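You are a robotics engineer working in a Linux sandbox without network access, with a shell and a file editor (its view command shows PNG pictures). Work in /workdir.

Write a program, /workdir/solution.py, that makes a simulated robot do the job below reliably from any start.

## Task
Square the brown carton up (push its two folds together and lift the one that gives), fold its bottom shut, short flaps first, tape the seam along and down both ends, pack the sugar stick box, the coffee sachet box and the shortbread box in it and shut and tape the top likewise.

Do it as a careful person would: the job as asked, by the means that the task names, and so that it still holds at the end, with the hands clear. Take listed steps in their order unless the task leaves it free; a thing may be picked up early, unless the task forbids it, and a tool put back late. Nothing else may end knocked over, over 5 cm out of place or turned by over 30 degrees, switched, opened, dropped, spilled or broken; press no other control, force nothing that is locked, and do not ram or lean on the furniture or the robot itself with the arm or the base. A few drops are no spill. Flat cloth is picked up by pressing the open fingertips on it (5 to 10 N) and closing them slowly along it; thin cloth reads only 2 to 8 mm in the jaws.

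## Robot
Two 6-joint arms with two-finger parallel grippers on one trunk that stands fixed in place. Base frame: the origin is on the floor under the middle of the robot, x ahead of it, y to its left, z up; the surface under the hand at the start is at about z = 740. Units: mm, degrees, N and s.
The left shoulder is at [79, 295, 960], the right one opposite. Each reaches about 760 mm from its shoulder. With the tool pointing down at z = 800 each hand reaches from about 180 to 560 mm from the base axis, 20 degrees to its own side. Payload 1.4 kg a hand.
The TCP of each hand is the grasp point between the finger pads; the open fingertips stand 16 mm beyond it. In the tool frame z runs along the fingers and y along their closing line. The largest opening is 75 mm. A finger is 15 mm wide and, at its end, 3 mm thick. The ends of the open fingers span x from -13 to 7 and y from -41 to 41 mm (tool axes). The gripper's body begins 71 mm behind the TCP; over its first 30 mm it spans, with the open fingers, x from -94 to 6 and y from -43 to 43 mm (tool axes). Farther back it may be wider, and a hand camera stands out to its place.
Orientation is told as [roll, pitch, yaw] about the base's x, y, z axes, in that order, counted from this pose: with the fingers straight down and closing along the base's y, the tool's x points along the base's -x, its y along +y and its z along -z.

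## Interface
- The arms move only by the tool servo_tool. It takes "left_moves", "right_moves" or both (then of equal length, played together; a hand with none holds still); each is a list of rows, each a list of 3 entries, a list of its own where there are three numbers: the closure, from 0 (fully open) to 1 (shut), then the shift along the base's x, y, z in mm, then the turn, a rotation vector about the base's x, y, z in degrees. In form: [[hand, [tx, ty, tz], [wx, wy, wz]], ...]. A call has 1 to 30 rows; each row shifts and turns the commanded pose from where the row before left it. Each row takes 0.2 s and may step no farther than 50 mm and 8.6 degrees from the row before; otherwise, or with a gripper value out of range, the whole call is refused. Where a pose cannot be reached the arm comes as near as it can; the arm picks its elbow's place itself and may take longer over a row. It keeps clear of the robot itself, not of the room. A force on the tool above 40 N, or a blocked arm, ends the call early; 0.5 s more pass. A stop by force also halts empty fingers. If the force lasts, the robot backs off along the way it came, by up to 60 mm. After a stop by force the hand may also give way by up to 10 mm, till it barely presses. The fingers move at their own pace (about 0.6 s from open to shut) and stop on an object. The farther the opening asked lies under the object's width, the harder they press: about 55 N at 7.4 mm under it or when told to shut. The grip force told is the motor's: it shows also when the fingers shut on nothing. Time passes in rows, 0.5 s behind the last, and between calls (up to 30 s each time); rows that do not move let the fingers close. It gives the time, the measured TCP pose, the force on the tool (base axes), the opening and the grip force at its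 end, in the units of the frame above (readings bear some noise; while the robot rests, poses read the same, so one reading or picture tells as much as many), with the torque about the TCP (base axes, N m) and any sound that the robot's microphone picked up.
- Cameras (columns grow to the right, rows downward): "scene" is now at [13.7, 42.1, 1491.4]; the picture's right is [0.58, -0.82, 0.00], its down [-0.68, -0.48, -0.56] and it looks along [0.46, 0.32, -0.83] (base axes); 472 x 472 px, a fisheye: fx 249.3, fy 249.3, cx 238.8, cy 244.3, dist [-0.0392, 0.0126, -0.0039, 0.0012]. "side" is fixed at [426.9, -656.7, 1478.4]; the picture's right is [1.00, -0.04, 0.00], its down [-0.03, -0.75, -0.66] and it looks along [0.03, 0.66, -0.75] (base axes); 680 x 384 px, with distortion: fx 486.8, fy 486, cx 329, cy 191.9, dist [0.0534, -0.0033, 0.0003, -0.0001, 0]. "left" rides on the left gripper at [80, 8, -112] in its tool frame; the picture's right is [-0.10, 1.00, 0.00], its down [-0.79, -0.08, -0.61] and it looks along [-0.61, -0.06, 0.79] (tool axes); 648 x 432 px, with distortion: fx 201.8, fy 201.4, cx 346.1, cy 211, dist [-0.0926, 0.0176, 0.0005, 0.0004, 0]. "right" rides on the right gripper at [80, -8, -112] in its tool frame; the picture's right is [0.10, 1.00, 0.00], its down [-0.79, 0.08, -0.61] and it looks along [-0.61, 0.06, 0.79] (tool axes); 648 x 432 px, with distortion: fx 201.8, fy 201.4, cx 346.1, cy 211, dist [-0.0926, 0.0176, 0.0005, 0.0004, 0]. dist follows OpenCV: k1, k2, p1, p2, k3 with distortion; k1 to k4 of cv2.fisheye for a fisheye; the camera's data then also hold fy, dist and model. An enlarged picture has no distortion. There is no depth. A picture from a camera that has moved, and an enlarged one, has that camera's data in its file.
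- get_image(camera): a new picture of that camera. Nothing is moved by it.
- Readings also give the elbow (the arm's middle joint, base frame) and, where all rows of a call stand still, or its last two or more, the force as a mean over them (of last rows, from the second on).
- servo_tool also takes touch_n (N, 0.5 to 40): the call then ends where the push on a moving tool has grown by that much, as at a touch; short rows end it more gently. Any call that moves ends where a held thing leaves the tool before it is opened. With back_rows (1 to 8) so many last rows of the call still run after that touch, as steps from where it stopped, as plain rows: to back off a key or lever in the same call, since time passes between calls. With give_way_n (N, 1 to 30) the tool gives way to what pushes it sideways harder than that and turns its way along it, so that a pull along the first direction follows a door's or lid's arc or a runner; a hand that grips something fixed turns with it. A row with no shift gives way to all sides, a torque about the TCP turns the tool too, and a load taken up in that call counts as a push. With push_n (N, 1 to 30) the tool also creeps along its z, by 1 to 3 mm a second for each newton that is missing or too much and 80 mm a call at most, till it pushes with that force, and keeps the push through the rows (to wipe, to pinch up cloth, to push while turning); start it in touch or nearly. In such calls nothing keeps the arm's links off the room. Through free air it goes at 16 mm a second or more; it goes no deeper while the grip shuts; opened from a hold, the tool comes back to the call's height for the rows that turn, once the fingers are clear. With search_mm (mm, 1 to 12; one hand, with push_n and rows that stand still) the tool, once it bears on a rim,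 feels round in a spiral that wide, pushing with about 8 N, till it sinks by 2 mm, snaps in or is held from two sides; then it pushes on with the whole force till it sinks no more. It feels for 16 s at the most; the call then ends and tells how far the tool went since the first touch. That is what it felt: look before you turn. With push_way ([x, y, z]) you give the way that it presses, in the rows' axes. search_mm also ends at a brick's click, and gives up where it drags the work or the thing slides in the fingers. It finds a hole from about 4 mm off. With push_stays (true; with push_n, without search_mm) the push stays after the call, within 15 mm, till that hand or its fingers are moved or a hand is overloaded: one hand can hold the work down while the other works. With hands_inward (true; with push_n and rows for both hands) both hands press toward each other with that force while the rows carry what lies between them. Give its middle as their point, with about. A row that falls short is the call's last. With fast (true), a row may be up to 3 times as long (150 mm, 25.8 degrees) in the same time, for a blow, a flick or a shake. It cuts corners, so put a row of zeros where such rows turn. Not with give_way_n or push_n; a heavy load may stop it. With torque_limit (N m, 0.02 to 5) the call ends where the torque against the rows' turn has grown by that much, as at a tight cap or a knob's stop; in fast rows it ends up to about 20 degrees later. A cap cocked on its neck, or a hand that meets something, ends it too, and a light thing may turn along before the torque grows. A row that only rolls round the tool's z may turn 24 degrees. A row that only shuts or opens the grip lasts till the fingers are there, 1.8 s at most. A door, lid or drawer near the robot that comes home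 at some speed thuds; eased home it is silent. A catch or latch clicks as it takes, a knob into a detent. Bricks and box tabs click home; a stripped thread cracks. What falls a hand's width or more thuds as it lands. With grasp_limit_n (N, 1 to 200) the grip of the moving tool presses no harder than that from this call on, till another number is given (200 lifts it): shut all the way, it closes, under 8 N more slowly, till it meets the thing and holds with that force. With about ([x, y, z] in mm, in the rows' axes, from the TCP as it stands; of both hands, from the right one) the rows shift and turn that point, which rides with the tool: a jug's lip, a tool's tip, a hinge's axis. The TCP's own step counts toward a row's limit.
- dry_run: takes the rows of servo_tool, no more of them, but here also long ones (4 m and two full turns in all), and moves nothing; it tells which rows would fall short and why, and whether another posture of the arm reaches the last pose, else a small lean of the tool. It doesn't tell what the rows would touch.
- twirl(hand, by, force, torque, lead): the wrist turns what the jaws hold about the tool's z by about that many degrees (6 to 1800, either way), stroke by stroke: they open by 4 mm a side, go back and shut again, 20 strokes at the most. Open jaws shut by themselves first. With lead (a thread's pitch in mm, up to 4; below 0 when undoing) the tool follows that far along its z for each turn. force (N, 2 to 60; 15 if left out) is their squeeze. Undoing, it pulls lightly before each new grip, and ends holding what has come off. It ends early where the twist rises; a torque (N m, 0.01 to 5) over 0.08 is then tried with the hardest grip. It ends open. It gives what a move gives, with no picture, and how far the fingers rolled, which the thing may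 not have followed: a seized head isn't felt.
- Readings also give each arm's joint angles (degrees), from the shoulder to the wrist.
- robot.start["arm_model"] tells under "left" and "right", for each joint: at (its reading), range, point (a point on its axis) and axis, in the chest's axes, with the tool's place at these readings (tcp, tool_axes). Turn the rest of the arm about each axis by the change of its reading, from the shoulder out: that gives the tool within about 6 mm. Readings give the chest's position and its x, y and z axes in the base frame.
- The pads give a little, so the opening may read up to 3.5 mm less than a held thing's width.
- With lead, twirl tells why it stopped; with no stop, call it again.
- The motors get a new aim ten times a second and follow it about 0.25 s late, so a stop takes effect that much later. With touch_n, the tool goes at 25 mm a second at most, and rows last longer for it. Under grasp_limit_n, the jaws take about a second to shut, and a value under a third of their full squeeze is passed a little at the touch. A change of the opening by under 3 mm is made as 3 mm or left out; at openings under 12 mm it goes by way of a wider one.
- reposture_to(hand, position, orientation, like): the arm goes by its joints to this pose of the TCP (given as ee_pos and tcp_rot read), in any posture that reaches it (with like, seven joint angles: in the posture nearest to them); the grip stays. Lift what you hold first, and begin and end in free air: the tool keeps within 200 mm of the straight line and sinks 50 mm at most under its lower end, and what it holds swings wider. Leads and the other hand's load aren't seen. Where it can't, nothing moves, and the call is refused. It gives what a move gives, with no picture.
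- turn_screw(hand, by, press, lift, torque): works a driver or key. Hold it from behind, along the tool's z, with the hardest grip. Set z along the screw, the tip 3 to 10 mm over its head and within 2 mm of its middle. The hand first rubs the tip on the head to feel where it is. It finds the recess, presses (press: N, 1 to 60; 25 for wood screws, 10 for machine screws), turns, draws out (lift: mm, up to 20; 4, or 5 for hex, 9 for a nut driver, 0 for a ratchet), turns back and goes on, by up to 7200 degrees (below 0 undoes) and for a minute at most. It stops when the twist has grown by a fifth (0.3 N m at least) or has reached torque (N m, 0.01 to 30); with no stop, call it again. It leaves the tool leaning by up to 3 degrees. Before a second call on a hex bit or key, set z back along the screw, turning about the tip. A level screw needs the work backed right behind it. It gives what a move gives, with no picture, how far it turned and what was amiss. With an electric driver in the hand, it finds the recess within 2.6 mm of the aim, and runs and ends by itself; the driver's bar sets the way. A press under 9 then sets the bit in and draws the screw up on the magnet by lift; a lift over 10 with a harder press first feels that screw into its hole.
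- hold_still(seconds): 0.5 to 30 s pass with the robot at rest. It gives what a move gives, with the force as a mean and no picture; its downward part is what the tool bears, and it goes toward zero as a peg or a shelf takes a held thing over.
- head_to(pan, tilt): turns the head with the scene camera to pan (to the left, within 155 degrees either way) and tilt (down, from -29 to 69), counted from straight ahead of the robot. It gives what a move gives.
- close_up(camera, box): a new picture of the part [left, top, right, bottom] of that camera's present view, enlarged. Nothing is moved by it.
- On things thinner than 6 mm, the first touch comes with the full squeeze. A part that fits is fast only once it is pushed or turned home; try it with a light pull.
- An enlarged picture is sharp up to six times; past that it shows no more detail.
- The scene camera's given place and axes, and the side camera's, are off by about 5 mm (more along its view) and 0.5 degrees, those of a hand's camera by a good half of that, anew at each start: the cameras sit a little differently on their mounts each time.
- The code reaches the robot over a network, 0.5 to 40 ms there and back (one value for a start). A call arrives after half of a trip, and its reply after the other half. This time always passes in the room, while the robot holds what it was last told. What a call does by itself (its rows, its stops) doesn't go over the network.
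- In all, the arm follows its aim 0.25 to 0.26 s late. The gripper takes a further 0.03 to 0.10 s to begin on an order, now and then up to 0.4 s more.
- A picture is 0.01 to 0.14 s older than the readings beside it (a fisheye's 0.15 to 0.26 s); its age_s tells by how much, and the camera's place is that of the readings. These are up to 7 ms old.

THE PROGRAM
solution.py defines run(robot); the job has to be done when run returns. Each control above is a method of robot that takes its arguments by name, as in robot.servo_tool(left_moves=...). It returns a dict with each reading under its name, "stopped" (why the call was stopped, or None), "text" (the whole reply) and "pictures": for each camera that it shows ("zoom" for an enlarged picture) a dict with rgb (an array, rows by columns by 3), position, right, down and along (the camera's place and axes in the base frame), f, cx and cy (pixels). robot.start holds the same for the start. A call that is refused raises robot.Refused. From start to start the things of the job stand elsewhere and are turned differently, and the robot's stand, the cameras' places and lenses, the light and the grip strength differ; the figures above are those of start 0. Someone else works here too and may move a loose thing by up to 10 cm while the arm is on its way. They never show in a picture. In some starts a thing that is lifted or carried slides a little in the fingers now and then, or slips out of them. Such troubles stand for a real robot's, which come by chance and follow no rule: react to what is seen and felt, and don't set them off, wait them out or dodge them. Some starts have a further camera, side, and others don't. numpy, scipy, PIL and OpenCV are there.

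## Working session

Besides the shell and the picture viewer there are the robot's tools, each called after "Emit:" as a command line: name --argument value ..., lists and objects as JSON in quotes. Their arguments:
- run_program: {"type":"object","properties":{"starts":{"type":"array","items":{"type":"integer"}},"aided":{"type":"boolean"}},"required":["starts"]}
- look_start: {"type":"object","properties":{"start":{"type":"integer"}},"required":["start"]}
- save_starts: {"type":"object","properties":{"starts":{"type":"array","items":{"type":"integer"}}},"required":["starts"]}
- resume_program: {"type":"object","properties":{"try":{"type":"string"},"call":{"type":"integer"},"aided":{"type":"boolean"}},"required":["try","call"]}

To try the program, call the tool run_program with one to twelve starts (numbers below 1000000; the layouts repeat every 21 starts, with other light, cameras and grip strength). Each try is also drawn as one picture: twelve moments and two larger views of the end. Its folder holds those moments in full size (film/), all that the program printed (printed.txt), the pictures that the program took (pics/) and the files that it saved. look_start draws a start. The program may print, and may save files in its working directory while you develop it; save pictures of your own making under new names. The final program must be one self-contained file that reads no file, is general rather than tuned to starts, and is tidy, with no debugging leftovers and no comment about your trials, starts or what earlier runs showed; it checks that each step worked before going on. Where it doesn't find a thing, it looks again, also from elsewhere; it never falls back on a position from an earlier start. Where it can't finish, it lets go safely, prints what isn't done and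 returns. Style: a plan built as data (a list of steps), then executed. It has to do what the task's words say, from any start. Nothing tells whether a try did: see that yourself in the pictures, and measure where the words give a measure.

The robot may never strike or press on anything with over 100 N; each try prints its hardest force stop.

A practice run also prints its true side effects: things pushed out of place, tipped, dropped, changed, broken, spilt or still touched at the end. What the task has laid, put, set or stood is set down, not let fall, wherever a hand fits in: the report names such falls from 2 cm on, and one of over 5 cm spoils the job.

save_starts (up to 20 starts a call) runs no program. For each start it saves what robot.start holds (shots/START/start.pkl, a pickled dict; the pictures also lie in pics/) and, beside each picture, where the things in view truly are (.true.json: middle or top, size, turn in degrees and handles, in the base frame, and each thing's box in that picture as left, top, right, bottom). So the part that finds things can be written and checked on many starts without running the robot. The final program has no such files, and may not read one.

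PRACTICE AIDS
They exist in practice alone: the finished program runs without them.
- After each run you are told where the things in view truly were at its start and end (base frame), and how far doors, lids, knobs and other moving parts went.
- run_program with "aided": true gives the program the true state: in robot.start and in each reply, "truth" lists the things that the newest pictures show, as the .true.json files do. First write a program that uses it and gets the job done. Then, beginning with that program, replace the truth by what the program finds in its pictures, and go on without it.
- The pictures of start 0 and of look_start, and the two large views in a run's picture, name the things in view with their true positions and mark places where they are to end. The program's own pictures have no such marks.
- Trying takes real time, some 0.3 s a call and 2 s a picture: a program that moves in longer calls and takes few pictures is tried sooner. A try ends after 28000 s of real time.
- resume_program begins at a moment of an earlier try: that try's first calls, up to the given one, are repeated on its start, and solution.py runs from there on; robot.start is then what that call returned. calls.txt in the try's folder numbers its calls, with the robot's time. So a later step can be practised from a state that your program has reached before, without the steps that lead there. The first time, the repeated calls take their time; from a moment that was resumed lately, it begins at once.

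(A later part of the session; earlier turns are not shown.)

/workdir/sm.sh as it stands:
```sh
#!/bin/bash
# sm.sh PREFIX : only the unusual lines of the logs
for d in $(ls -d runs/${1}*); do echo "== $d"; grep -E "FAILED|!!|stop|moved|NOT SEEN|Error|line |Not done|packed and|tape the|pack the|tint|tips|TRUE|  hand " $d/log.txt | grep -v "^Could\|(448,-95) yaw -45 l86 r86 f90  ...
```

Emit:
run_program --starts '[11,12,14,15,16,17]' --aided true

```text
start 11: the program ran to its end; ended at 1334 s after 636 calls; force stops 0; side effects: none; picture: runs/130_start11/film.png
truly, at the start (base frame, mm): brown carton middle [366.0, -137.0, 742.0], turned -88.0 degrees; sugar stick box middle [342.0, 131.0, 758.0], turned -89.0 degrees; brown carton inside top [321.0, -139.0, 828.0], turned -88.0 degrees; coffee sachet box middle [489.0, 90.0, 760.0], turned -80.0 degrees; shortbread box middle [533.0, 239.0, 757.0], turned -163.0 degrees; brown carton left wall middle [364.0, -102.0, 749.0], turned to 2.0 degrees (shut 90.0, open 0.0); brown carton front bottom flap middle [272.0, -141.0, 742.0], turned to 0.0 degrees (shut 90.0, open 0.0); brown carton left bottom flap middle [274.0, -106.0, 749.0], turned to 0.0 degrees (shut 90.0, open 0.0); brown carton front top flap middle [459.0, -133.0, 742.0], turned to 0.0 degrees (shut 90.0, open 0.0); brown carton left top flap middle [454.0, -98.0, 749.0], turned to 0.0 degrees (shut 90.0, open 0.0); brown carton back wall middle [373.0, -306.0, 752.0], turned to 178.0 degrees (shut 90.0, open 0.0); brown carton back bottom flap middle [279.0, -310.0, 752.0], turned to 0.0 degrees (shut 90.0, open 0.0); brown carton back top flap middle [467.0, -303.0, 752.0], turned to 0.0 degrees (shut 90.0, open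 0.0); red tape gun middle [540.0, -490.0, 769.0], turned 9.0 degrees
truly, at the end (base frame, mm): brown carton middle [493.0, -15.0, 792.0], turned -36.0 degrees; sugar stick box middle [503.0, -84.0, 765.0], turned -33.0 degrees; brown carton inside top [443.0, -86.0, 748.0], turned -36.0 degrees; coffee sachet box middle [461.0, -146.0, 767.0], turned -33.0 degrees; shortbread box middle [459.0, -143.0, 804.0], turned 146.0 degrees; red tape gun middle [537.0, -489.0, 769.0], turned 8.0 degrees; brown carton back wall middle [396.0, -160.0, 792.0], turned to 91.6 degrees (shut 90.0, open 0.0)
truly, parts that move: brown carton left wall turns from 90 (shut) to 0 (open) degrees: 2 at the start, 2 to 135 on the way, 88.4 at the end; brown carton front bottom flap turns from 90 (shut) to 0 (open) degrees: 0 at the start, 0 to 90.3 on the way, 90 at the end; brown carton left bottom flap turns from 90 (shut) to 0 (open) degrees: 0 at the start, 0 to 149.5 on the way, 89.7 at the end; brown carton front top flap turns from 90 (shut) to 0 (open) degrees: 0 at the start, -4 to 90.3 on the way, 90.2 at the end; brown carton left top flap turns from 90 (shut) to 0 (open) degrees: 0 at the start, -1.2 to 143.3 on the way, 90 at the end; brown carton back wall turns from 90 (shut) to 0 (open) degrees: 178 at the start, 45 to 178 on the way, 91.6 at the end; brown carton back bottom flap turns from 90 (shut) to 0 (open) degrees: 0 at the start, -3 to 90.3 on the way, 90 at the end; brown carton back top flap turns from 90 (shut) to 0 (open) degrees: 0 at the start, -0.1 to 90.3 on the way, 90.1 at the end
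3 troubles | The carton is packed and taped. | stops 0

start 12: the program ran to its end; ended at 1344 s after 657 calls; force stops 1, the hardest at 40 N; side effects: none; picture: runs/130_start12/film.png
truly, at the start (base frame, mm): sugar stick box middle [373.0, 221.0, 758.0], turned -7.0 degrees; brown carton inside top [450.0, -15.0, 828.0], turned -90.0 degrees; coffee sachet box middle [495.0, 245.0, 760.0], turned -90.0 degrees; shortbread box middle [629.0, 278.0, 757.0], turned 153.0 degrees; brown carton back bottom flap middle [401.0, -185.0, 752.0], turned to 0.0 degrees (shut 90.0, open 0.0); brown carton front bottom flap middle [401.0, -15.0, 742.0], turned to 0.0 degrees (shut 90.0, open 0.0); brown carton left bottom flap middle [405.0, 20.0, 749.0], turned to 0.0 degrees (shut 90.0, open 0.0); brown carton right bottom flap middle [405.0, -220.0, 745.0], turned to -0.0 degrees (shut 90.0, open 0.0); brown carton back wall middle [495.0, -185.0, 752.0], turned to 178.0 degrees (shut 90.0, open 0.0); brown carton left wall middle [495.0, 20.0, 749.0], turned to 2.0 degrees (shut 90.0, open 0.0); brown carton right wall middle [495.0, -220.0, 745.0], turned to 2.0 degrees (shut 90.0, open 0.0); brown carton back top flap middle [589.0, -185.0, 752.0], turned to 0.0 degrees (shut 90.0, open 0.0); brown carton front top flap middle [589.0, -15.0, 742.0], turned to 0.0 degrees (shut 90.0, open 0.0); brown carton left top flap middle [585.0, 20.0, 749.0], turned to 0.0 degrees (shut 90.0, open 0.0); brown carton right top flap middle [585.0, -220.0, 745.0], turned to -0.0 degrees (shut 90.0, open 0.0)
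truly, at the end (base frame, mm): brown carton middle [518.0, -85.0, 792.0], turned -15.0 degrees; sugar stick box middle [554.0, -143.0, 765.0], turned -15.0 degrees; brown carton inside top [495.0, -169.0, 748.0], turned -15.0 degrees; coffee sachet box middle [542.0, -219.0, 767.0], turned -14.0 degrees; shortbread box middle [541.0, -214.0, 804.0], turned 165.0 degrees; red tape gun middle [455.0, -428.0, 769.0], turned 56.0 degrees; brown carton back top flap middle [479.0, -252.0, 886.0], turned to 2.5 degrees (shut 90.0, open 0.0); brown carton back wall middle [479.0, -254.0, 792.0], turned to 92.1 degrees (shut 90.0, open 0.0); brown carton left top flap middle [382.0, -138.0, 882.0], turned to 1.5 degrees (shut 90.0, open 0.0); brown carton left wall middle [381.0, -138.0, 792.0], turned to 87.9 degrees (shut 90.0, open 0.0); brown carton back bottom flap middle [490.0, -212.0, 742.0], turned to 90.0 degrees (shut 90.0, open 0.0)
truly, parts that move: brown carton back bottom flap turns from 90 (shut) to 0 (open) degrees: 0 at the start, -2.6 to 90.3 on the way, 90 at the end; brown carton front bottom flap turns from 90 (shut) to 0 (open) degrees: 0 at the start, -0.7 to 90.3 on the way, 90 at the end; brown carton left bottom flap turns from 90 (shut) to 0 (open) degrees: 0 at the start, 0 to 144.9 on the way, 89.7 at the end; brown carton right bottom flap turns from 90 (shut) to 0 (open) degrees: -0 at the start, -0.7 to 100.2 on the way, 89.7 at the end; brown carton back wall turns from 90 (shut) to 0 (open) degrees: 178 at the start, 45 to 178 on the way, 92.1 at the end; brown carton left wall turns from 90 (shut) to 0 (open) degrees: 2 at the start, 2 to 135 on the way, 87.9 at the end; brown carton right wall turns from 90 (shut) to 0 (open) degrees: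 2 at the start, 2 to 135 on the way, 87.9 at the end; brown carton back top flap turns from 90 (shut) to 0 (open) degrees: 0 at the start, -0.9 to 16.5 on the way, 2.5 at the end
10 troubles | Not done: fold the right top flap, fold the long t | stops 3

start 14: the program ran to its end; ended at 553 s after 292 calls; force stops 0; side effects: none; picture: runs/130_start14/film.png
truly, at the start (base frame, mm): brown carton middle [502.0, -170.0, 742.0], turned -94.0 degrees; sugar stick box middle [718.0, -134.0, 758.0], turned -38.0 degrees; brown carton inside top [458.0, -166.0, 828.0], turned -94.0 degrees; coffee sachet box middle [550.0, 93.0, 760.0], turned -94.0 degrees; shortbread box middle [672.0, 132.0, 757.0], turned 129.0 degrees; brown carton front bottom flap middle [408.0, -162.0, 742.0], turned to 0.0 degrees (shut 90.0, open 0.0); brown carton left bottom flap middle [415.0, -128.0, 749.0], turned to 0.0 degrees (shut 90.0, open 0.0); brown carton back bottom flap middle [395.0, -332.0, 752.0], turned to 0.0 degrees (shut 90.0, open 0.0); brown carton right bottom flap middle [397.0, -367.0, 745.0], turned to -0.0 degrees (shut 90.0, open 0.0); brown carton left wall middle [505.0, -135.0, 749.0], turned to 2.0 degrees (shut 90.0, open 0.0); brown carton back wall middle [489.0, -339.0, 752.0], turned to 178.0 degrees (shut 90.0, open 0.0); brown carton right wall middle [486.0, -374.0, 745.0], turned to 2.0 degrees (shut 90.0, open 0.0); brown carton left top flap middle [594.0, -142.0, 749.0], turned to 0.0 degrees (shut 90.0, open 0.0); brown carton front top flap middle [596.0, -177.0, 742.0], turned to 0.0 degrees (shut 90.0, open 0.0); brown carton back top flap middle [582.0, -346.0, 752.0], turned to 0.0 degrees (shut 90.0,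 open 0.0); brown carton right top flap middle [576.0, -381.0, 745.0], turned to -0.0 degrees (shut 90.0, open 0.0)
truly, at the end (base frame, mm): brown carton middle [385.0, -142.0, 876.0], turned -42.0 degrees; sugar stick box middle [547.0, 124.0, 758.0], turned -40.0 degrees; brown carton inside top [443.0, -78.0, 921.0], turned -42.0 degrees; coffee sachet box middle [408.0, 198.0, 760.0], turned -90.0 degrees; shortbread box middle [562.0, 253.0, 757.0], turned 125.0 degrees; brown carton front bottom flap middle [385.0, -142.0, 970.0], turned to 0.1 degrees (shut 90.0, open 0.0); red tape gun middle [624.0, -615.0, 769.0], turned 37.0 degrees; brown carton front top flap middle [386.0, -141.0, 783.0], turned to 1.3 degrees (shut 90.0, open 0.0)
truly, parts that move: brown carton front bottom flap turns from 90 (shut) to 0 (open) degrees: 0 at the start, 0 to 0.1 on the way, 0.1 at the end; brown carton left bottom flap turns from 90 (shut) to 0 (open) degrees: 0 at the start, 0 to 0 on the way, 0 at the end; brown carton back bottom flap turns from 90 (shut) to 0 (open) degrees: 0 at the start, -2.4 to 0.4 on the way, 0.4 at the end; brown carton right bottom flap turns from 90 (shut) to 0 (open) degrees: -0 at the start, -0 to -0 on the way, -0 at the end; brown carton left wall turns from 90 (shut) to 0 (open) degrees: 2 at the start, 2 to 135 on the way, 86.9 at the end; brown carton back wall turns from 90 (shut) to 0 (open) degrees: 178 at the start, 45 to 178 on the way, 93.1 at the end; brown carton right wall turns from 90 (shut) to 0 (open) degrees: 2 at the start, 2 to 135 on the way, 86.9 at the end; brown carton left top flap turns from 90 (shut) to 0 (open) degrees: 0 at the start, 0 to 0.4 on the way, 0.2 at the end
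7 troubles | Not done: lay the tape gun ready, fold the left bo | stops 4

start 15: the program ran to its end; ended at 1223 s after 579 calls; force stops 0; side effects: none; picture: runs/130_start15/film.png
truly, at the start (base frame, mm): brown carton middle [445.0, -126.0, 742.0], turned -67.0 degrees; sugar stick box middle [386.0, 101.0, 758.0], turned -63.0 degrees; brown carton inside top [404.0, -143.0, 828.0], turned -67.0 degrees; coffee sachet box middle [429.0, 273.0, 760.0], turned 167.0 degrees; shortbread box middle [605.0, 224.0, 757.0], turned 104.0 degrees; brown carton left bottom flap middle [349.0, -129.0, 749.0], turned to 0.0 degrees (shut 90.0, open 0.0); brown carton front bottom flap middle [359.0, -163.0, 742.0], turned to 0.0 degrees (shut 90.0, open 0.0); brown carton left wall middle [431.0, -94.0, 749.0], turned to 2.0 degrees (shut 90.0, open 0.0); brown carton left top flap middle [514.0, -58.0, 749.0], turned to 0.0 degrees (shut 90.0, open 0.0); brown carton front top flap middle [531.0, -89.0, 742.0], turned to 0.0 degrees (shut 90.0, open 0.0); brown carton back bottom flap middle [426.0, -319.0, 752.0], turned to 0.0 degrees (shut 90.0, open 0.0); brown carton back wall middle [512.0, -282.0, 752.0], turned to 178.0 degrees (shut 90.0, open 0.0); brown carton right bottom flap middle [443.0, -350.0, 745.0], turned to -0.0 degrees (shut 90.0, open 0.0); brown carton right wall middle [526.0, -314.0, 745.0], turned to 2.0 degrees (shut 90.0, open 0.0); brown carton back top flap middle [598.0, -245.0, 752.0], turned to 0.0 degrees (shut 90.0, open 0.0)
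truly, at the end (base frame, mm): brown carton middle [483.0, -17.0, 792.0], turned -37.0 degrees; sugar stick box middle [499.0, -90.0, 765.0], turned -37.0 degrees; brown carton inside top [431.0, -86.0, 748.0], turned -37.0 degrees; coffee sachet box middle [450.0, -150.0, 767.0], turned 143.0 degrees; shortbread box middle [455.0, -148.0, 804.0], turned 144.0 degrees; brown carton back wall middle [383.0, -159.0, 792.0], turned to 92.1 degrees (shut 90.0, open 0.0); red tape gun middle [610.0, -587.0, 769.0], turned -1.0 degrees; brown carton back top flap middle [409.0, -125.0, 843.0], turned to 90.1 degrees (shut 90.0, open 0.0)
truly, parts that move: brown carton left bottom flap turns from 90 (shut) to 0 (open) degrees: 0 at the start, 0 to 142.7 on the way, 89.7 at the end; brown carton front bottom flap turns from 90 (shut) to 0 (open) degrees: 0 at the start, -0.5 to 90.3 on the way, 90 at the end; brown carton left wall turns from 90 (shut) to 0 (open) degrees: 2 at the start, 2 to 135 on the way, 87.9 at the end; brown carton left top flap turns from 90 (shut) to 0 (open) degrees: 0 at the start, 0 to 144.5 on the way, 90 at the end; brown carton front top flap turns from 90 (shut) to 0 (open) degrees: 0 at the start, -3 to 90.3 on the way, 90.2 at the end; brown carton back bottom flap turns from 90 (shut) to 0 (open) degrees: 0 at the start, -2.8 to 90.3 on the way, 90 at the end; brown carton back wall turns from 90 (shut) to 0 (open) degrees: 178 at the start, 45 to 178 on the way, 92.1 at the end; brown carton right bottom flap turns from 90 (shut) to 0 (open) degrees: -0 at the start, -0.6 to 93.7 on the way, 89.7 at the end
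0 troubles | The carton is packed and taped. | stops 0

start 16: the program ran to its end; ended at 1284 s after 604 calls; force stops 0; side effects: none; picture: runs/130_start16/film.png
truly, at the start (base frame, mm): brown carton middle [457.0, -147.0, 742.0], turned -82.0 degrees; sugar stick box middle [340.0, 111.0, 758.0], turned -135.0 degrees; brown carton inside top [413.0, -153.0, 828.0], turned -82.0 degrees; coffee sachet box middle [509.0, 90.0, 760.0], turned -84.0 degrees; shortbread box middle [620.0, 212.0, 757.0], turned 19.0 degrees; brown carton left bottom flap middle [363.0, -125.0, 749.0], turned to 0.0 degrees (shut 90.0, open 0.0); brown carton front bottom flap middle [364.0, -160.0, 742.0], turned to 0.0 degrees (shut 90.0, open 0.0); brown carton left wall middle [452.0, -112.0, 749.0], turned to 2.0 degrees (shut 90.0, open 0.0); brown carton back bottom flap middle [388.0, -329.0, 752.0], turned to 0.0 degrees (shut 90.0, open 0.0); brown carton back wall middle [481.0, -315.0, 752.0], turned to 178.0 degrees (shut 90.0, open 0.0); brown carton left top flap middle [541.0, -100.0, 749.0], turned to 0.0 degrees (shut 90.0, open 0.0); brown carton front top flap middle [550.0, -134.0, 742.0], turned to 0.0 degrees (shut 90.0, open 0.0); brown carton back top flap middle [574.0, -302.0, 752.0], turned to 0.0 degrees (shut 90.0, open 0.0)
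truly, at the end (base frame, mm): brown carton middle [494.0, -11.0, 792.0], turned -36.0 degrees; sugar stick box middle [512.0, -82.0, 765.0], turned 145.0 degrees; brown carton inside top [443.0, -81.0, 748.0], turned -36.0 degrees; coffee sachet box middle [464.0, -145.0, 767.0], turned -35.0 degrees; shortbread box middle [467.0, -143.0, 804.0], turned -35.0 degrees; red tape gun middle [457.0, -610.0, 769.0], turned 6.0 degrees; brown carton back wall middle [397.0, -155.0, 792.0], turned to 92.2 degrees (shut 90.0, open 0.0)
truly, parts that move: brown carton left bottom flap turns from 90 (shut) to 0 (open) degrees: 0 at the start, 0 to 148.4 on the way, 89.7 at the end; brown carton front bottom flap turns from 90 (shut) to 0 (open) degrees: 0 at the start, -0.1 to 90.3 on the way, 90 at the end; brown carton left wall turns from 90 (shut) to 0 (open) degrees: 2 at the start, 2 to 135 on the way, 87.8 at the end; brown carton back bottom flap turns from 90 (shut) to 0 (open) degrees: 0 at the start, -3.4 to 90.3 on the way, 90 at the end; brown carton back wall turns from 90 (shut) to 0 (open) degrees: 178 at the start, 45 to 178 on the way, 92.2 at the end; brown carton left top flap turns from 90 (shut) to 0 (open) degrees: 0 at the start, -0.2 to 147.5 on the way, 90 at the end; brown carton front top flap turns from 90 (shut) to 0 (open) degrees: 0 at the start, -3.4 to 90.3 on the way, 90.2 at the end; brown carton back top flap turns from 90 (shut) to 0 (open) degrees: 0 at the start, -0.6 to 90.3 on the way, 90.1 at the end
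1 troubles | The carton is packed and taped. | stops 0

start 17: the program ran to its end; ended at 1370 s after 747 calls; force stops 0; side effects: none; picture: runs/130_start17/film.png
truly, at the start (base frame, mm): brown carton middle [336.0, -73.0, 742.0], turned -89.0 degrees; sugar stick box middle [271.0, 160.0, 758.0], turned -99.0 degrees; brown carton inside top [291.0, -74.0, 828.0], turned -89.0 degrees; coffee sachet box middle [377.0, 213.0, 760.0], turned 115.0 degrees; shortbread box middle [530.0, 179.0, 757.0], turned -92.0 degrees; brown carton left bottom flap middle [245.0, -40.0, 749.0], turned to 0.0 degrees (shut 90.0, open 0.0); brown carton front bottom flap middle [242.0, -75.0, 742.0], turned to 0.0 degrees (shut 90.0, open 0.0); brown carton left wall middle [335.0, -38.0, 749.0], turned to 2.0 degrees (shut 90.0, open 0.0); brown carton back bottom flap middle [245.0, -245.0, 752.0], turned to 0.0 degrees (shut 90.0, open 0.0); brown carton left top flap middle [425.0, -37.0, 749.0], turned to 0.0 degrees (shut 90.0, open 0.0); brown carton back wall middle [338.0, -243.0, 752.0], turned to 178.0 degrees (shut 90.0, open 0.0); brown carton front top flap middle [429.0, -72.0, 742.0], turned to 0.0 degrees (shut 90.0, open 0.0); brown carton right bottom flap middle [249.0, -280.0, 745.0], turned to -0.0 degrees (shut 90.0, open 0.0); brown carton right wall middle [339.0, -279.0, 745.0], turned to 2.0 degrees (shut 90.0, open 0.0); brown carton back top flap middle [432.0, -242.0, 752.0], turned to 0.0 degrees (shut 90.0, open 0.0); brown carton right top flap middle [429.0, -277.0, 745.0], turned to -0.0 degrees (shut 90.0, open 0.0)
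truly, at the end (base frame, mm): brown carton middle [407.0, -162.0, 876.0], turned -36.0 degrees; sugar stick box middle [271.0, 160.0, 758.0], turned -99.0 degrees; brown carton inside top [458.0, -92.0, 921.0], turned -36.0 degrees; coffee sachet box middle [377.0, 213.0, 760.0], turned 115.0 degrees; shortbread box middle [513.0, 182.0, 757.0], turned -1.0 degrees; red tape gun middle [480.0, -561.0, 769.0], turned 83.0 degrees
truly, parts that move: brown carton left bottom flap turns from 90 (shut) to 0 (open) degrees: 0 at the start, 0 to 135.9 on the way, 89.8 at the end; brown carton front bottom flap turns from 90 (shut) to 0 (open) degrees: 0 at the start, -2.4 to 90.3 on the way, 90 at the end; brown carton left wall turns from 90 (shut) to 0 (open) degrees: 2 at the start, 2 to 135 on the way, 87.9 at the end; brown carton back bottom flap turns from 90 (shut) to 0 (open) degrees: 0 at the start, -2.4 to 90.3 on the way, 90.1 at the end; brown carton left top flap turns from 90 (shut) to 0 (open) degrees: 0 at the start, 0 to 0 on the way, 0 at the end; brown carton back wall turns from 90 (shut) to 0 (open) degrees: 178 at the start, 45 to 178 on the way, 92.1 at the end; brown carton front top flap turns from 90 (shut) to 0 (open) degrees: 0 at the start, -2 to 3.3 on the way, 0.9 at the end; brown carton right bottom flap turns from 90 (shut) to 0 (open) degrees: -0 at the start, -0.9 to 98.3 on the way, 89.8 at the end
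12 troubles | Not done: lay the tape gun ready, hold the bottom  | stops 1
```

```bash
cd /workdir; ./sm.sh 130 | grep -v "tips\|TRUE"; cat v/dry5.txt | grep -v "t=\|   hand"
```

```text
== runs/130_start11
 hand left 12 0.82 [-1.3 2.6 -0.5 4.7 1.7 -2.4] [33 18 19 34 50 32 30 29 34 30 27 33]
 hand right 12 0.92 [0.4 0.1 0.3 -0.3 0.5 -0.5] [6 7 7 6 2 7 7 8 8 9 9 8]
FAILED fold the right bottom flap: the right hand cannot reach [583 -156 1008] | 209 (438,-80) yaw -41 l90 r8
FAILED fold the right bottom flap: the right hand cannot reach [582 -155 1008] | 224 (437,-82) yaw -41 l89 r8
13 #341 t=687 tape the bottom: (441,-100) yaw -37 l90 r90 f90 b90 rrrrrrrrrrrrrrrrrrrr snap
 tintmin 15
18 #409 t=854 pack the sugar stick box: (428,-78) yaw -47 [47.8 37.4 -27.8] yaw 0 tilt 0 
19 #431 t=898 pack the coffee sachet box: (428,-78) yaw -47 [47.7 -37.6 -25.8] yaw 1 tilt 0 
20 #453 t=940 pack the shortbread box: (428,-78) yaw -47 [46.2 -36.2 11.2] yaw 0 tilt 0 
 !! 504 ['bend:1236', 'crease:1241'] the left hand cannot reach [345 -31 870]
FAILED fold the right top flap: the left hand cannot reach [345 -31 870] | 504 (434,-88) yaw -45 l87 r88 f30
27 #618 t=1297 tape the top: (444,-88) yaw -36 l90 r90 f90 b90 rrrrrrrrrrrrrrrrrrr snapr snap
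 tintmin 13
The carton is packed and taped.
== runs/130_start12
 hand left 12 0.8 [-0.2 -1.4 1.4 -2.5 -2.2 2.8] [7 6 11 12 16 9 10 9 12 9 9 14]
 hand right 12 0.87 [-0.7 0.3 -0.2 3 -2.2 -4.5] [13 4 5 11 19 4 4 4 6 9 5 7]
13 #306 t=628 tape the bottom: (446,-90) yaw -33 l90 r90 f90 b90 rrrrrrrrrrrrrrrrrrrr snap
 tintmin 15
FAILED stand the carton top up: the left hand cannot reach [240 -165 915] | 334 (404,-76) yaw -34 tip 90 f4
FAILED pack the sugar stick box: the left hand is held back | 381 (446,-80) yaw -42 l2 f4
FAILED pack the sugar stick box: the left hand is held back | 410 (446,-80) yaw -42 l2 f4
FAILED pack the sugar stick box: the left hand is held back | 438 (446,-80) yaw -42 l2 f4
18 #475 t=991 pack the sugar stick box: (446,-76) yaw -42 f4 [45.2 40.2 -27.8] yaw 0 tilt 0 
19 #497 t=1033 pack the coffee sachet box: (445,-76) yaw -42 f3 [56.6 -35.7 -25.8] yaw 1 tilt 0 
20 #518 t=1075 pack the shortbread box: (448,-80) yaw -42 f3 [53.5 -30.6 11.2] yaw 2 tilt 0 
 stop 540 a pose was out of reach
 stop 541 stopped in row 9 (left hand): the force on the tool passed its limit at 40 N (the readings are from after the 
 !! 541 ['push_flap:1257', 'fold_left_flap:1698'] stopped in row 9 (left hand): the force on the tool passed i
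FAILED fold the left top flap: stopped in row 9 (left hand): the force on the tool passed its limit at 40 N (the readings are from after the stop); the commanded pose is 
FAILED fold the right top flap: the left hand has not got the flap (jaws at 0.0 mm) | 588 (438,-69) yaw -45 roll 2 r2 f2
FAILED fold the right top flap: the left hand has not got the flap (jaws at 0.0 mm) | 603 (454,-114) yaw -35 f2
FAILED fold the right top flap: the left hand has not got the flap (jaws at 0.0 mm) | 617 (468,-136) yaw -28 f2
FAILED fold the right top flap: the left hand has not got the flap (jaws at 0.0 mm) | 631 (482,-154) yaw -21 f2
FAILED fold the right top flap: the left hand has not got the flap (jaws at 0.0 mm) | 645 (498,-170) yaw -15 f2
 stop 652 a pose was out of reach
Not done: fold the right top flap, fold the long top flaps, hold the top shut, take the tape gun to the top, tape the top, lay the tape gun beside the top, see that the t
== runs/130_start14
 hand left 12 0.88 [0.7 -1.7 1.5 -4.1 -0.6 -0.4] [12 8 9 14 23 14 14 16 18 15 13 16]
 hand right 12 0.92 [-0.1 0.3 0.4 1 0.3 3.2] [5 5 4 11 8 10 9 7 4 8 10 12]
 see 128 goods sho moved [-111.2 76.1]
 stop 134 stopped in row 15 (left hand): the arm was blocked (hand on something outside); the commanded pose is now the 
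 stop 135 stopped in row 23 (left hand): the arm was blocked (hand on something outside); the commanded pose is now the 
 !! 135 ['drag_nearer:1427', 'tidy_goods:1446'] stopped in row 23 (left hand): the arm was blocked (hand on 
FAILED set the goods ready: stopped in row 23 (left hand): the arm was blocked (hand on something outside); the commanded pose is now the measured one | 135 (496,-256) ya
 stop 153 stopped in row 15 (left hand): the arm was blocked (hand on something outside); the commanded pose is now the 
 stop 154 stopped in row 23 (left hand): the arm was blocked (hand on something outside); the commanded pose is now the 
 !! 154 ['drag_nearer:1427', 'tidy_goods:1446'] stopped in row 23 (left hand): the arm was blocked (hand on 
FAILED set the goods ready: stopped in row 23 (left hand): the arm was blocked (hand on something outside); the commanded pose is now the measured one | 154 (483,-248) ya
 see 177 goods sug moved [-74.8 168.8]
 see 187 goods sug moved [-99.4 92.3]
 see 197 goods sho moved [-1.4 43.6]
FAILED lay the tape gun ready: the right hand cannot reach [556 -681 830] | 243 (446,-80) yaw -42 al 87 
FAILED lay the tape gun ready: the right hand cannot reach [557 -682 830] | 253 (446,-80) yaw -42 al 87 
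FAILED lay the tape gun ready: the right hand cannot reach [556 -682 830] | 263 (446,-80) yaw -42 al 87 
FAILED lay the tape gun ready: the right hand cannot reach [556 -682 830] | 273 (446,-80) yaw -42 al 87 
FAILED lay the tape gun ready: the right hand cannot reach [556 -682 830] | 283 (446,-80) yaw -42 al 87 
Not done: lay the tape gun ready, fold the left bottom flap, fold the right bottom flap, fold the long bottom flaps, hold the bottom shut, take the tape gun to the bottom
== runs/130_start15
 hand left 12 0.91 [-0.4 1 -0.1 0.6 1 -1 ] [12 8 9 13 17 12 11 11 11 10 9 11]
 hand right 12 0.77 [0.7 0.1 -0.2 0.4 0.6 -0.8] [2 11 10 9 4 9 9 10 13 13 14 15]
13 #327 t=664 tape the bottom: (440,-88) yaw -36 l90 r90 f90 b90 rrrrrrrrrrrrrrrrr
 tintmin 14
18 #381 t=802 pack the sugar stick box: (432,-75) yaw -42 [53.4 37 -27.8] yaw -0 tilt 0 
19 #403 t=847 pack the coffee sachet box: (428,-78) yaw -41 [50.6 -39.4 -25.8] yaw -1 tilt 0 
20 #423 t=888 pack the shortbread box: (429,-79) yaw -41 [53.1 -34.6 11.2] yaw 1 tilt 0 
27 #561 t=1183 tape the top: (433,-88) yaw -37 l90 r90 f90 b90 rrrrrrrrrrrrrrrrrrr snapr snap
 tintmin 12
The carton is packed and taped.
== runs/130_start16
 hand left 12 0.85 [-1 0.8 0.5 1.5 0.2 2.8] [17 10 8 18 21 16 14 15 14 15 12 13]
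 hand right 12 0.92 [0.1 -0.3 0.5 0.1 -0.4 0.1] [3 4 3 3 2 6 6 5 6 7 7 9]
13 #311 t=630 tape the bottom: (442,-94) yaw -36 l90 r90 f90 b90 rrrrrrrrrrrrrrrrrr snap
 tintmin 16
FAILED stand the carton top up: the thing does not stay in its place | 344 (401,-98) yaw -52 tip 97 l2 f6 b11
 !! 349 ['let_go:1191', 'run1:2117'] the left hand cannot reach [192 -151 937]
 see 353 carton moved (439,-95) yaw -45 tip 90 -> (536,5) yaw -80 l90 r90 f90 b90
 see 354 carton moved (536,5) yaw -80 l90 r90 f90 b90 -> (586,13) yaw -82 tip 90 
18 #409 t=867 pack the sugar stick box: (434,-73) yaw -43 [53 39.2 -27.8] yaw 2 tilt 0 
19 #430 t=910 pack the coffee sachet box: (434,-74) yaw -43 [51.4 -38.6 -27.5] yaw 1 tilt 0 
20 #451 t=952 pack the shortbread box: (436,-78) yaw -42 [53.1 -36.3 11.2] yaw 1 tilt 0 
27 #586 t=1247 tape the top: (446,-83) yaw -36 l90 r90 f90 b90 rrrrrrrrrrrrrrrrrrr snapr snap
 tintmin 13
The carton is packed and taped.
== runs/130_start17
 hand left 12 0.87 [1 -0 1.3 -1.2 0.3 -1.4] [16 19 18 16 11 13 15 16 15 16 14 14]
 hand right 6 0.8 [1.4 -1.1 2.5 -2.4 -0.1 0.2] [14 15 11 21 22 29]
FAILED fold the right bottom flap: the right hand cannot reach [583 -156 1008] | 208 (448,-74) yaw -43 tip -2 l82 r8 f-2
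FAILED tape the bottom: the tape does not take | 323 (449,-90) yaw -39 l90 r90 f90 b90
13 #409 t=811 tape the bottom: (458,-94) yaw -36 l90 r90 f90 b90 rrrrrrrrrrrrrrr
 tintmin 0
FAILED see that the bottom is taped: 20 mm of the seam are bare | 416 (458,-94) yaw -36 l90 r90 f90 b90
13 #497 t=980 tape the bottom: (460,-94) yaw -36 l90 r90 f90 b90 rrrrrrrrrrrrrrrrr snap
 tintmin 0
FAILED see that the bottom is taped: 20 mm of the seam are bare | 504 (460,-94) yaw -36 l90 r90 f90 b90
13 #586 t=1148 tape the bottom: (460,-94) yaw -36 l90 r90 f90 b90 rrrrrrrrrrr snaprr snap
 tintmin 1
FAILED see that the bottom is taped: 10 mm of the seam are bare | 593 (460,-94) yaw -36 l90 r90 f90 b90
13 #674 t=1318 tape the bottom: (460,-94) yaw -36 l90 r90 f90 b90 rrrrrrrrrrrr snapr
 stop 676 stopped in row 4 (right hand): the held thing left the tool; the commanded pose is now the measured one
 !! 676 ['rest_gun:1861', 'f:2104'] the held thing has left the fingers
FAILED lay the tape gun beside the bottom: the held thing has left the fingers | 676 (460,-94) yaw -36 l90 r90 f90 b90
 tintmin 0
FAILED see that the bottom is taped: 10 mm of the seam are bare | 688 (460,-94) yaw -36 l90 r90 f90 b90
FAILED lay the tape gun ready: the right hand cannot reach [455 -617 830] | 698 (460,-94) yaw -36 l90 r90 f90 b90
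FAILED lay the tape gun ready: the right hand cannot reach [455 -617 830] | 708 (460,-94) yaw -36 l90 r90 f90 b90
FAILED lay the tape gun ready: the right hand cannot reach [455 -617 830] | 718 (460,-94) yaw -36 l90 r90 f90 b90
FAILED lay the tape gun ready: the right hand cannot reach [455 -617 830] | 728 (460,-94) yaw -36 l90 r90 f90 b90
FAILED lay the tape gun ready: the right hand cannot reach [455 -617 830] | 738 (460,-94) yaw -36 l90 r90 f90 b90
Not done: lay the tape gun ready, hold the bottom shut, take the tape gun to the bottom, tape the bottom, lay the tape gun beside the bottom, see that the bottom is taped
    carry sugar stick box [438. 166.] -> [445. 175.] 0
    carry shortbread box [648. 229.] -> [595. 225.] -45
    carry sugar stick box [353.  84.] -> [395. 150.] 45
    carry shortbread box [474.  52.] -> [520. 100.] -45
    together:1202<slide_carton:1497 err(97, 'left') 
    carry sugar stick box [483. 202.] -> [480. 225.] 0
    drag shortbread box [615.  42.] -> [542.  118.9]
    carry shortbread box [542.  118.9] -> [530. 325.] 0
    drag coffee sachet box [754. 114.] -> [644.  210.5]
    carry coffee sachet box [644.  210.5] -> [580. 125.] 0
    drag_nearer:1427<tidy_goods:1446 err(96, 'left') 
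    drag_nearer:1428<tidy_goods:1446 err(105, 'left') 
    carry coffee sachet box [484. 147.] -> [485. 150.] 0
    drag shortbread box [641. 289.] -> [573.8 366.8]
    carry coffee sachet box [521.  38.] -> [565. 275.] -45
    carry shortbread box [616. 170.] -> [590. 400.] 0
    together:1202<slide_carton:1497 err(102, 'left') 
    carry sugar stick box [351. 130.] -> [355. 125.] 45
    carry coffee sachet box [514.  32.] -> [505. 200.] 0
    drag shortbread box [654.  10.] -> [502.7  94.8]
    carry coffee sachet box [489.  90.] -> [525. 100.] -45
    carry shortbread box [629. 278.] -> [575. 325.] -45
    carry sugar stick box [386. 101.] -> [370. 150.] 0
    carry shortbread box [605. 224.] -> [595. 225.] 0
    carry coffee sachet box [509.  90.] -> [470. 150.] 0
    carry shortbread box [620. 212.] -> [595. 200.] -45
    carry shortbread box [595.  96.] -> [580. 100.] -45
    carry sugar stick box [308.  67.] -> [315. 100.] 45
    carry coffee sachet box [484. 119.] -> [490. 150.] -45
    carry sugar stick box [393. 172.] -> [395. 175.] 0
    carry shortbread box [675. 168.] -> [595. 250.] 0
```

```bash
cd /workdir; cat tk.sh; cat pr.sh; sed -n '/#3[01]/,$p' runs/130_start12/log.txt | cut -c1-230 | head -70
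```

```text
#!/bin/bash
# tk.sh RUN a b [all]: track lines
awk -F'|' -v a=$2 -v b=$3 -v all=$4 '{split($1,w," "); if(w[1]>=a&&w[1]<=b){ if(all=="") print $1"|"$2"|"$4; else print $1"|"$3"|"$4}}' runs/$1/track.txt | sed 's/servo //;s/travel<travel/tr/;s/close look<look<//;s/  */ /g' | cut -c1-200
#!/bin/bash
# pr.sh [prefix] : log of the newest run(s)
for d in $(ls -d runs/${1:-$(ls runs | tail -1)}*); do echo "== $d"; cut -c1-190 $d/log.txt | sed 's/  */ /g;s/\. / /g;s/\.\]/]/g;s/\[ /[/g'; done
13 #306 t=628 tape the bottom: (446,-90) yaw -33 l90 r90 f90 b90  rrrrrrrrrrrrrrrrrrrr snap
14 #311 t=648 lay the tape gun beside the bottom: (446,-90) yaw -33 l90 r90 f90 b90  
   tint [19. 19. 19. 19. 19. 19. 19. 19. 19. 19. 19. 19. 19. 19. 18. 19. 19. 19. 19. 19. 19. 19. 20. 18. 15. 15. 15. 15.]
15 #313 t=648 see that the bottom is taped: (446,-90) yaw -33 l90 r90 f90 b90  
16 #326 t=686 tip the carton over: (464,-78) yaw -44 tip 90   
   see 331 carton moved (465,-77) yaw -43 tip 90  -> (354,-135) yaw -45 l90 r90 f90 b90 TRUE (394,-90) yaw -46 tip 112 roll 5 dz 12 f16 b6
   see 334 carton moved (354,-135) yaw -45 l90 r90 f90 b90 -> (406,-75) yaw -34 tip 90  TRUE (404,-76) yaw -34 tip -90 l90 r90 f90 b90
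FAILED stand the carton top up: the left hand cannot reach [ 240. -165.  915.] | 334 (404,-76) yaw -34 tip 90 f4
Could not stand the carton top up: the left hand cannot reach [ 240. -165.  915.].
16 #355 t=753 tip the carton over: (468,-78) yaw -49 tip 90 f4  
17 #367 t=786 stand the carton top up: (446,-80) yaw -42 f4  
   inside sugar stick box 0.0
FAILED pack the sugar stick box: the left hand is held back | 381 (446,-80) yaw -42 l2 f4
Could not pack the sugar stick box: the left hand is held back.
   inside sugar stick box 0.0
FAILED pack the sugar stick box: the left hand is held back | 410 (446,-80) yaw -42 l2 f4
Could not pack the sugar stick box: the left hand is held back.
   inside sugar stick box 0.0
FAILED pack the sugar stick box: the left hand is held back | 438 (446,-80) yaw -42 l2 f4
Could not pack the sugar stick box: the left hand is held back.
   inside sugar stick box 0.0
   inside sugar stick box 0.9
18 #475 t=991 pack the sugar stick box: (446,-76) yaw -42 f4 [ 45.2  40.2 -27.8] yaw 0 tilt 0 
   inside coffee sachet box 0.0
   inside coffee sachet box 0.54
19 #497 t=1033 pack the coffee sachet box: (445,-76) yaw -42 f3 [ 56.6 -35.7 -25.8] yaw 1 tilt 0 
   inside shortbread box 0.0
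   inside shortbread box 0.85
20 #518 t=1075 pack the shortbread box: (448,-80) yaw -42 f3 [ 53.5 -30.6  11.2] yaw 2 tilt 0 
21 #519 t=1075 lay the tape gun ready: (448,-80) yaw -42 f3  
  stop 540 a pose was out of reach
  stop 541 stopped in row 9 (left hand): the force on the tool passed its limit at 40 N (the readings are from after the 
  !! 541 ['push_flap:1257', 'fold_left_flap:1698'] stopped in row 9 (left hand): the force on the tool passed i
FAILED fold the left top flap: stopped in row 9 (left hand): the force on the tool passed its limit at 40 N (the readings are from after the stop); the commanded pose is now the measured one | 541 (430,-60) yaw -44 r2 f3
Could not fold the left top flap: stopped in row 9 (left hand): the force on the tool passed its limit at 40 N (the readings are from after the stop); the commanded pose is now the measured one.
22 #585 t=1201 fold the left top flap: (416,-49) yaw -44 r2 f2  
FAILED fold the right top flap: the left hand has not got the flap (jaws at 0.0 mm) | 588 (438,-69) yaw -45 roll 2 r2 f2
Could not fold the right top flap: the left hand has not got the flap (jaws at 0.0 mm).
FAILED fold the right top flap: the left hand has not got the flap (jaws at 0.0 mm) | 603 (454,-114) yaw -35 f2
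Could not fold the right top flap: the left hand has not got the flap (jaws at 0.0 mm).
FAILED fold the right top flap: the left hand has not got the flap (jaws at 0.0 mm) | 617 (468,-136) yaw -28 f2
Could not fold the right top flap: the left hand has not got the flap (jaws at 0.0 mm).
FAILED fold the right top flap: the left hand has not got the flap (jaws at 0.0 mm) | 631 (482,-154) yaw -21 f2
Could not fold the right top flap: the left hand has not got the flap (jaws at 0.0 mm).
FAILED fold the right top flap: the left hand has not got the flap (jaws at 0.0 mm) | 645 (498,-170) yaw -15 f2
Could not fold the right top flap: the left hand has not got the flap (jaws at 0.0 mm).
  stop 652 a pose was out of reach
Not done: fold the right top flap, fold the long top flaps, hold the top shut, take the tape gun to the top, tape the top, lay the tape gun beside the top, see that the top is taped, put the tape gun back.
```

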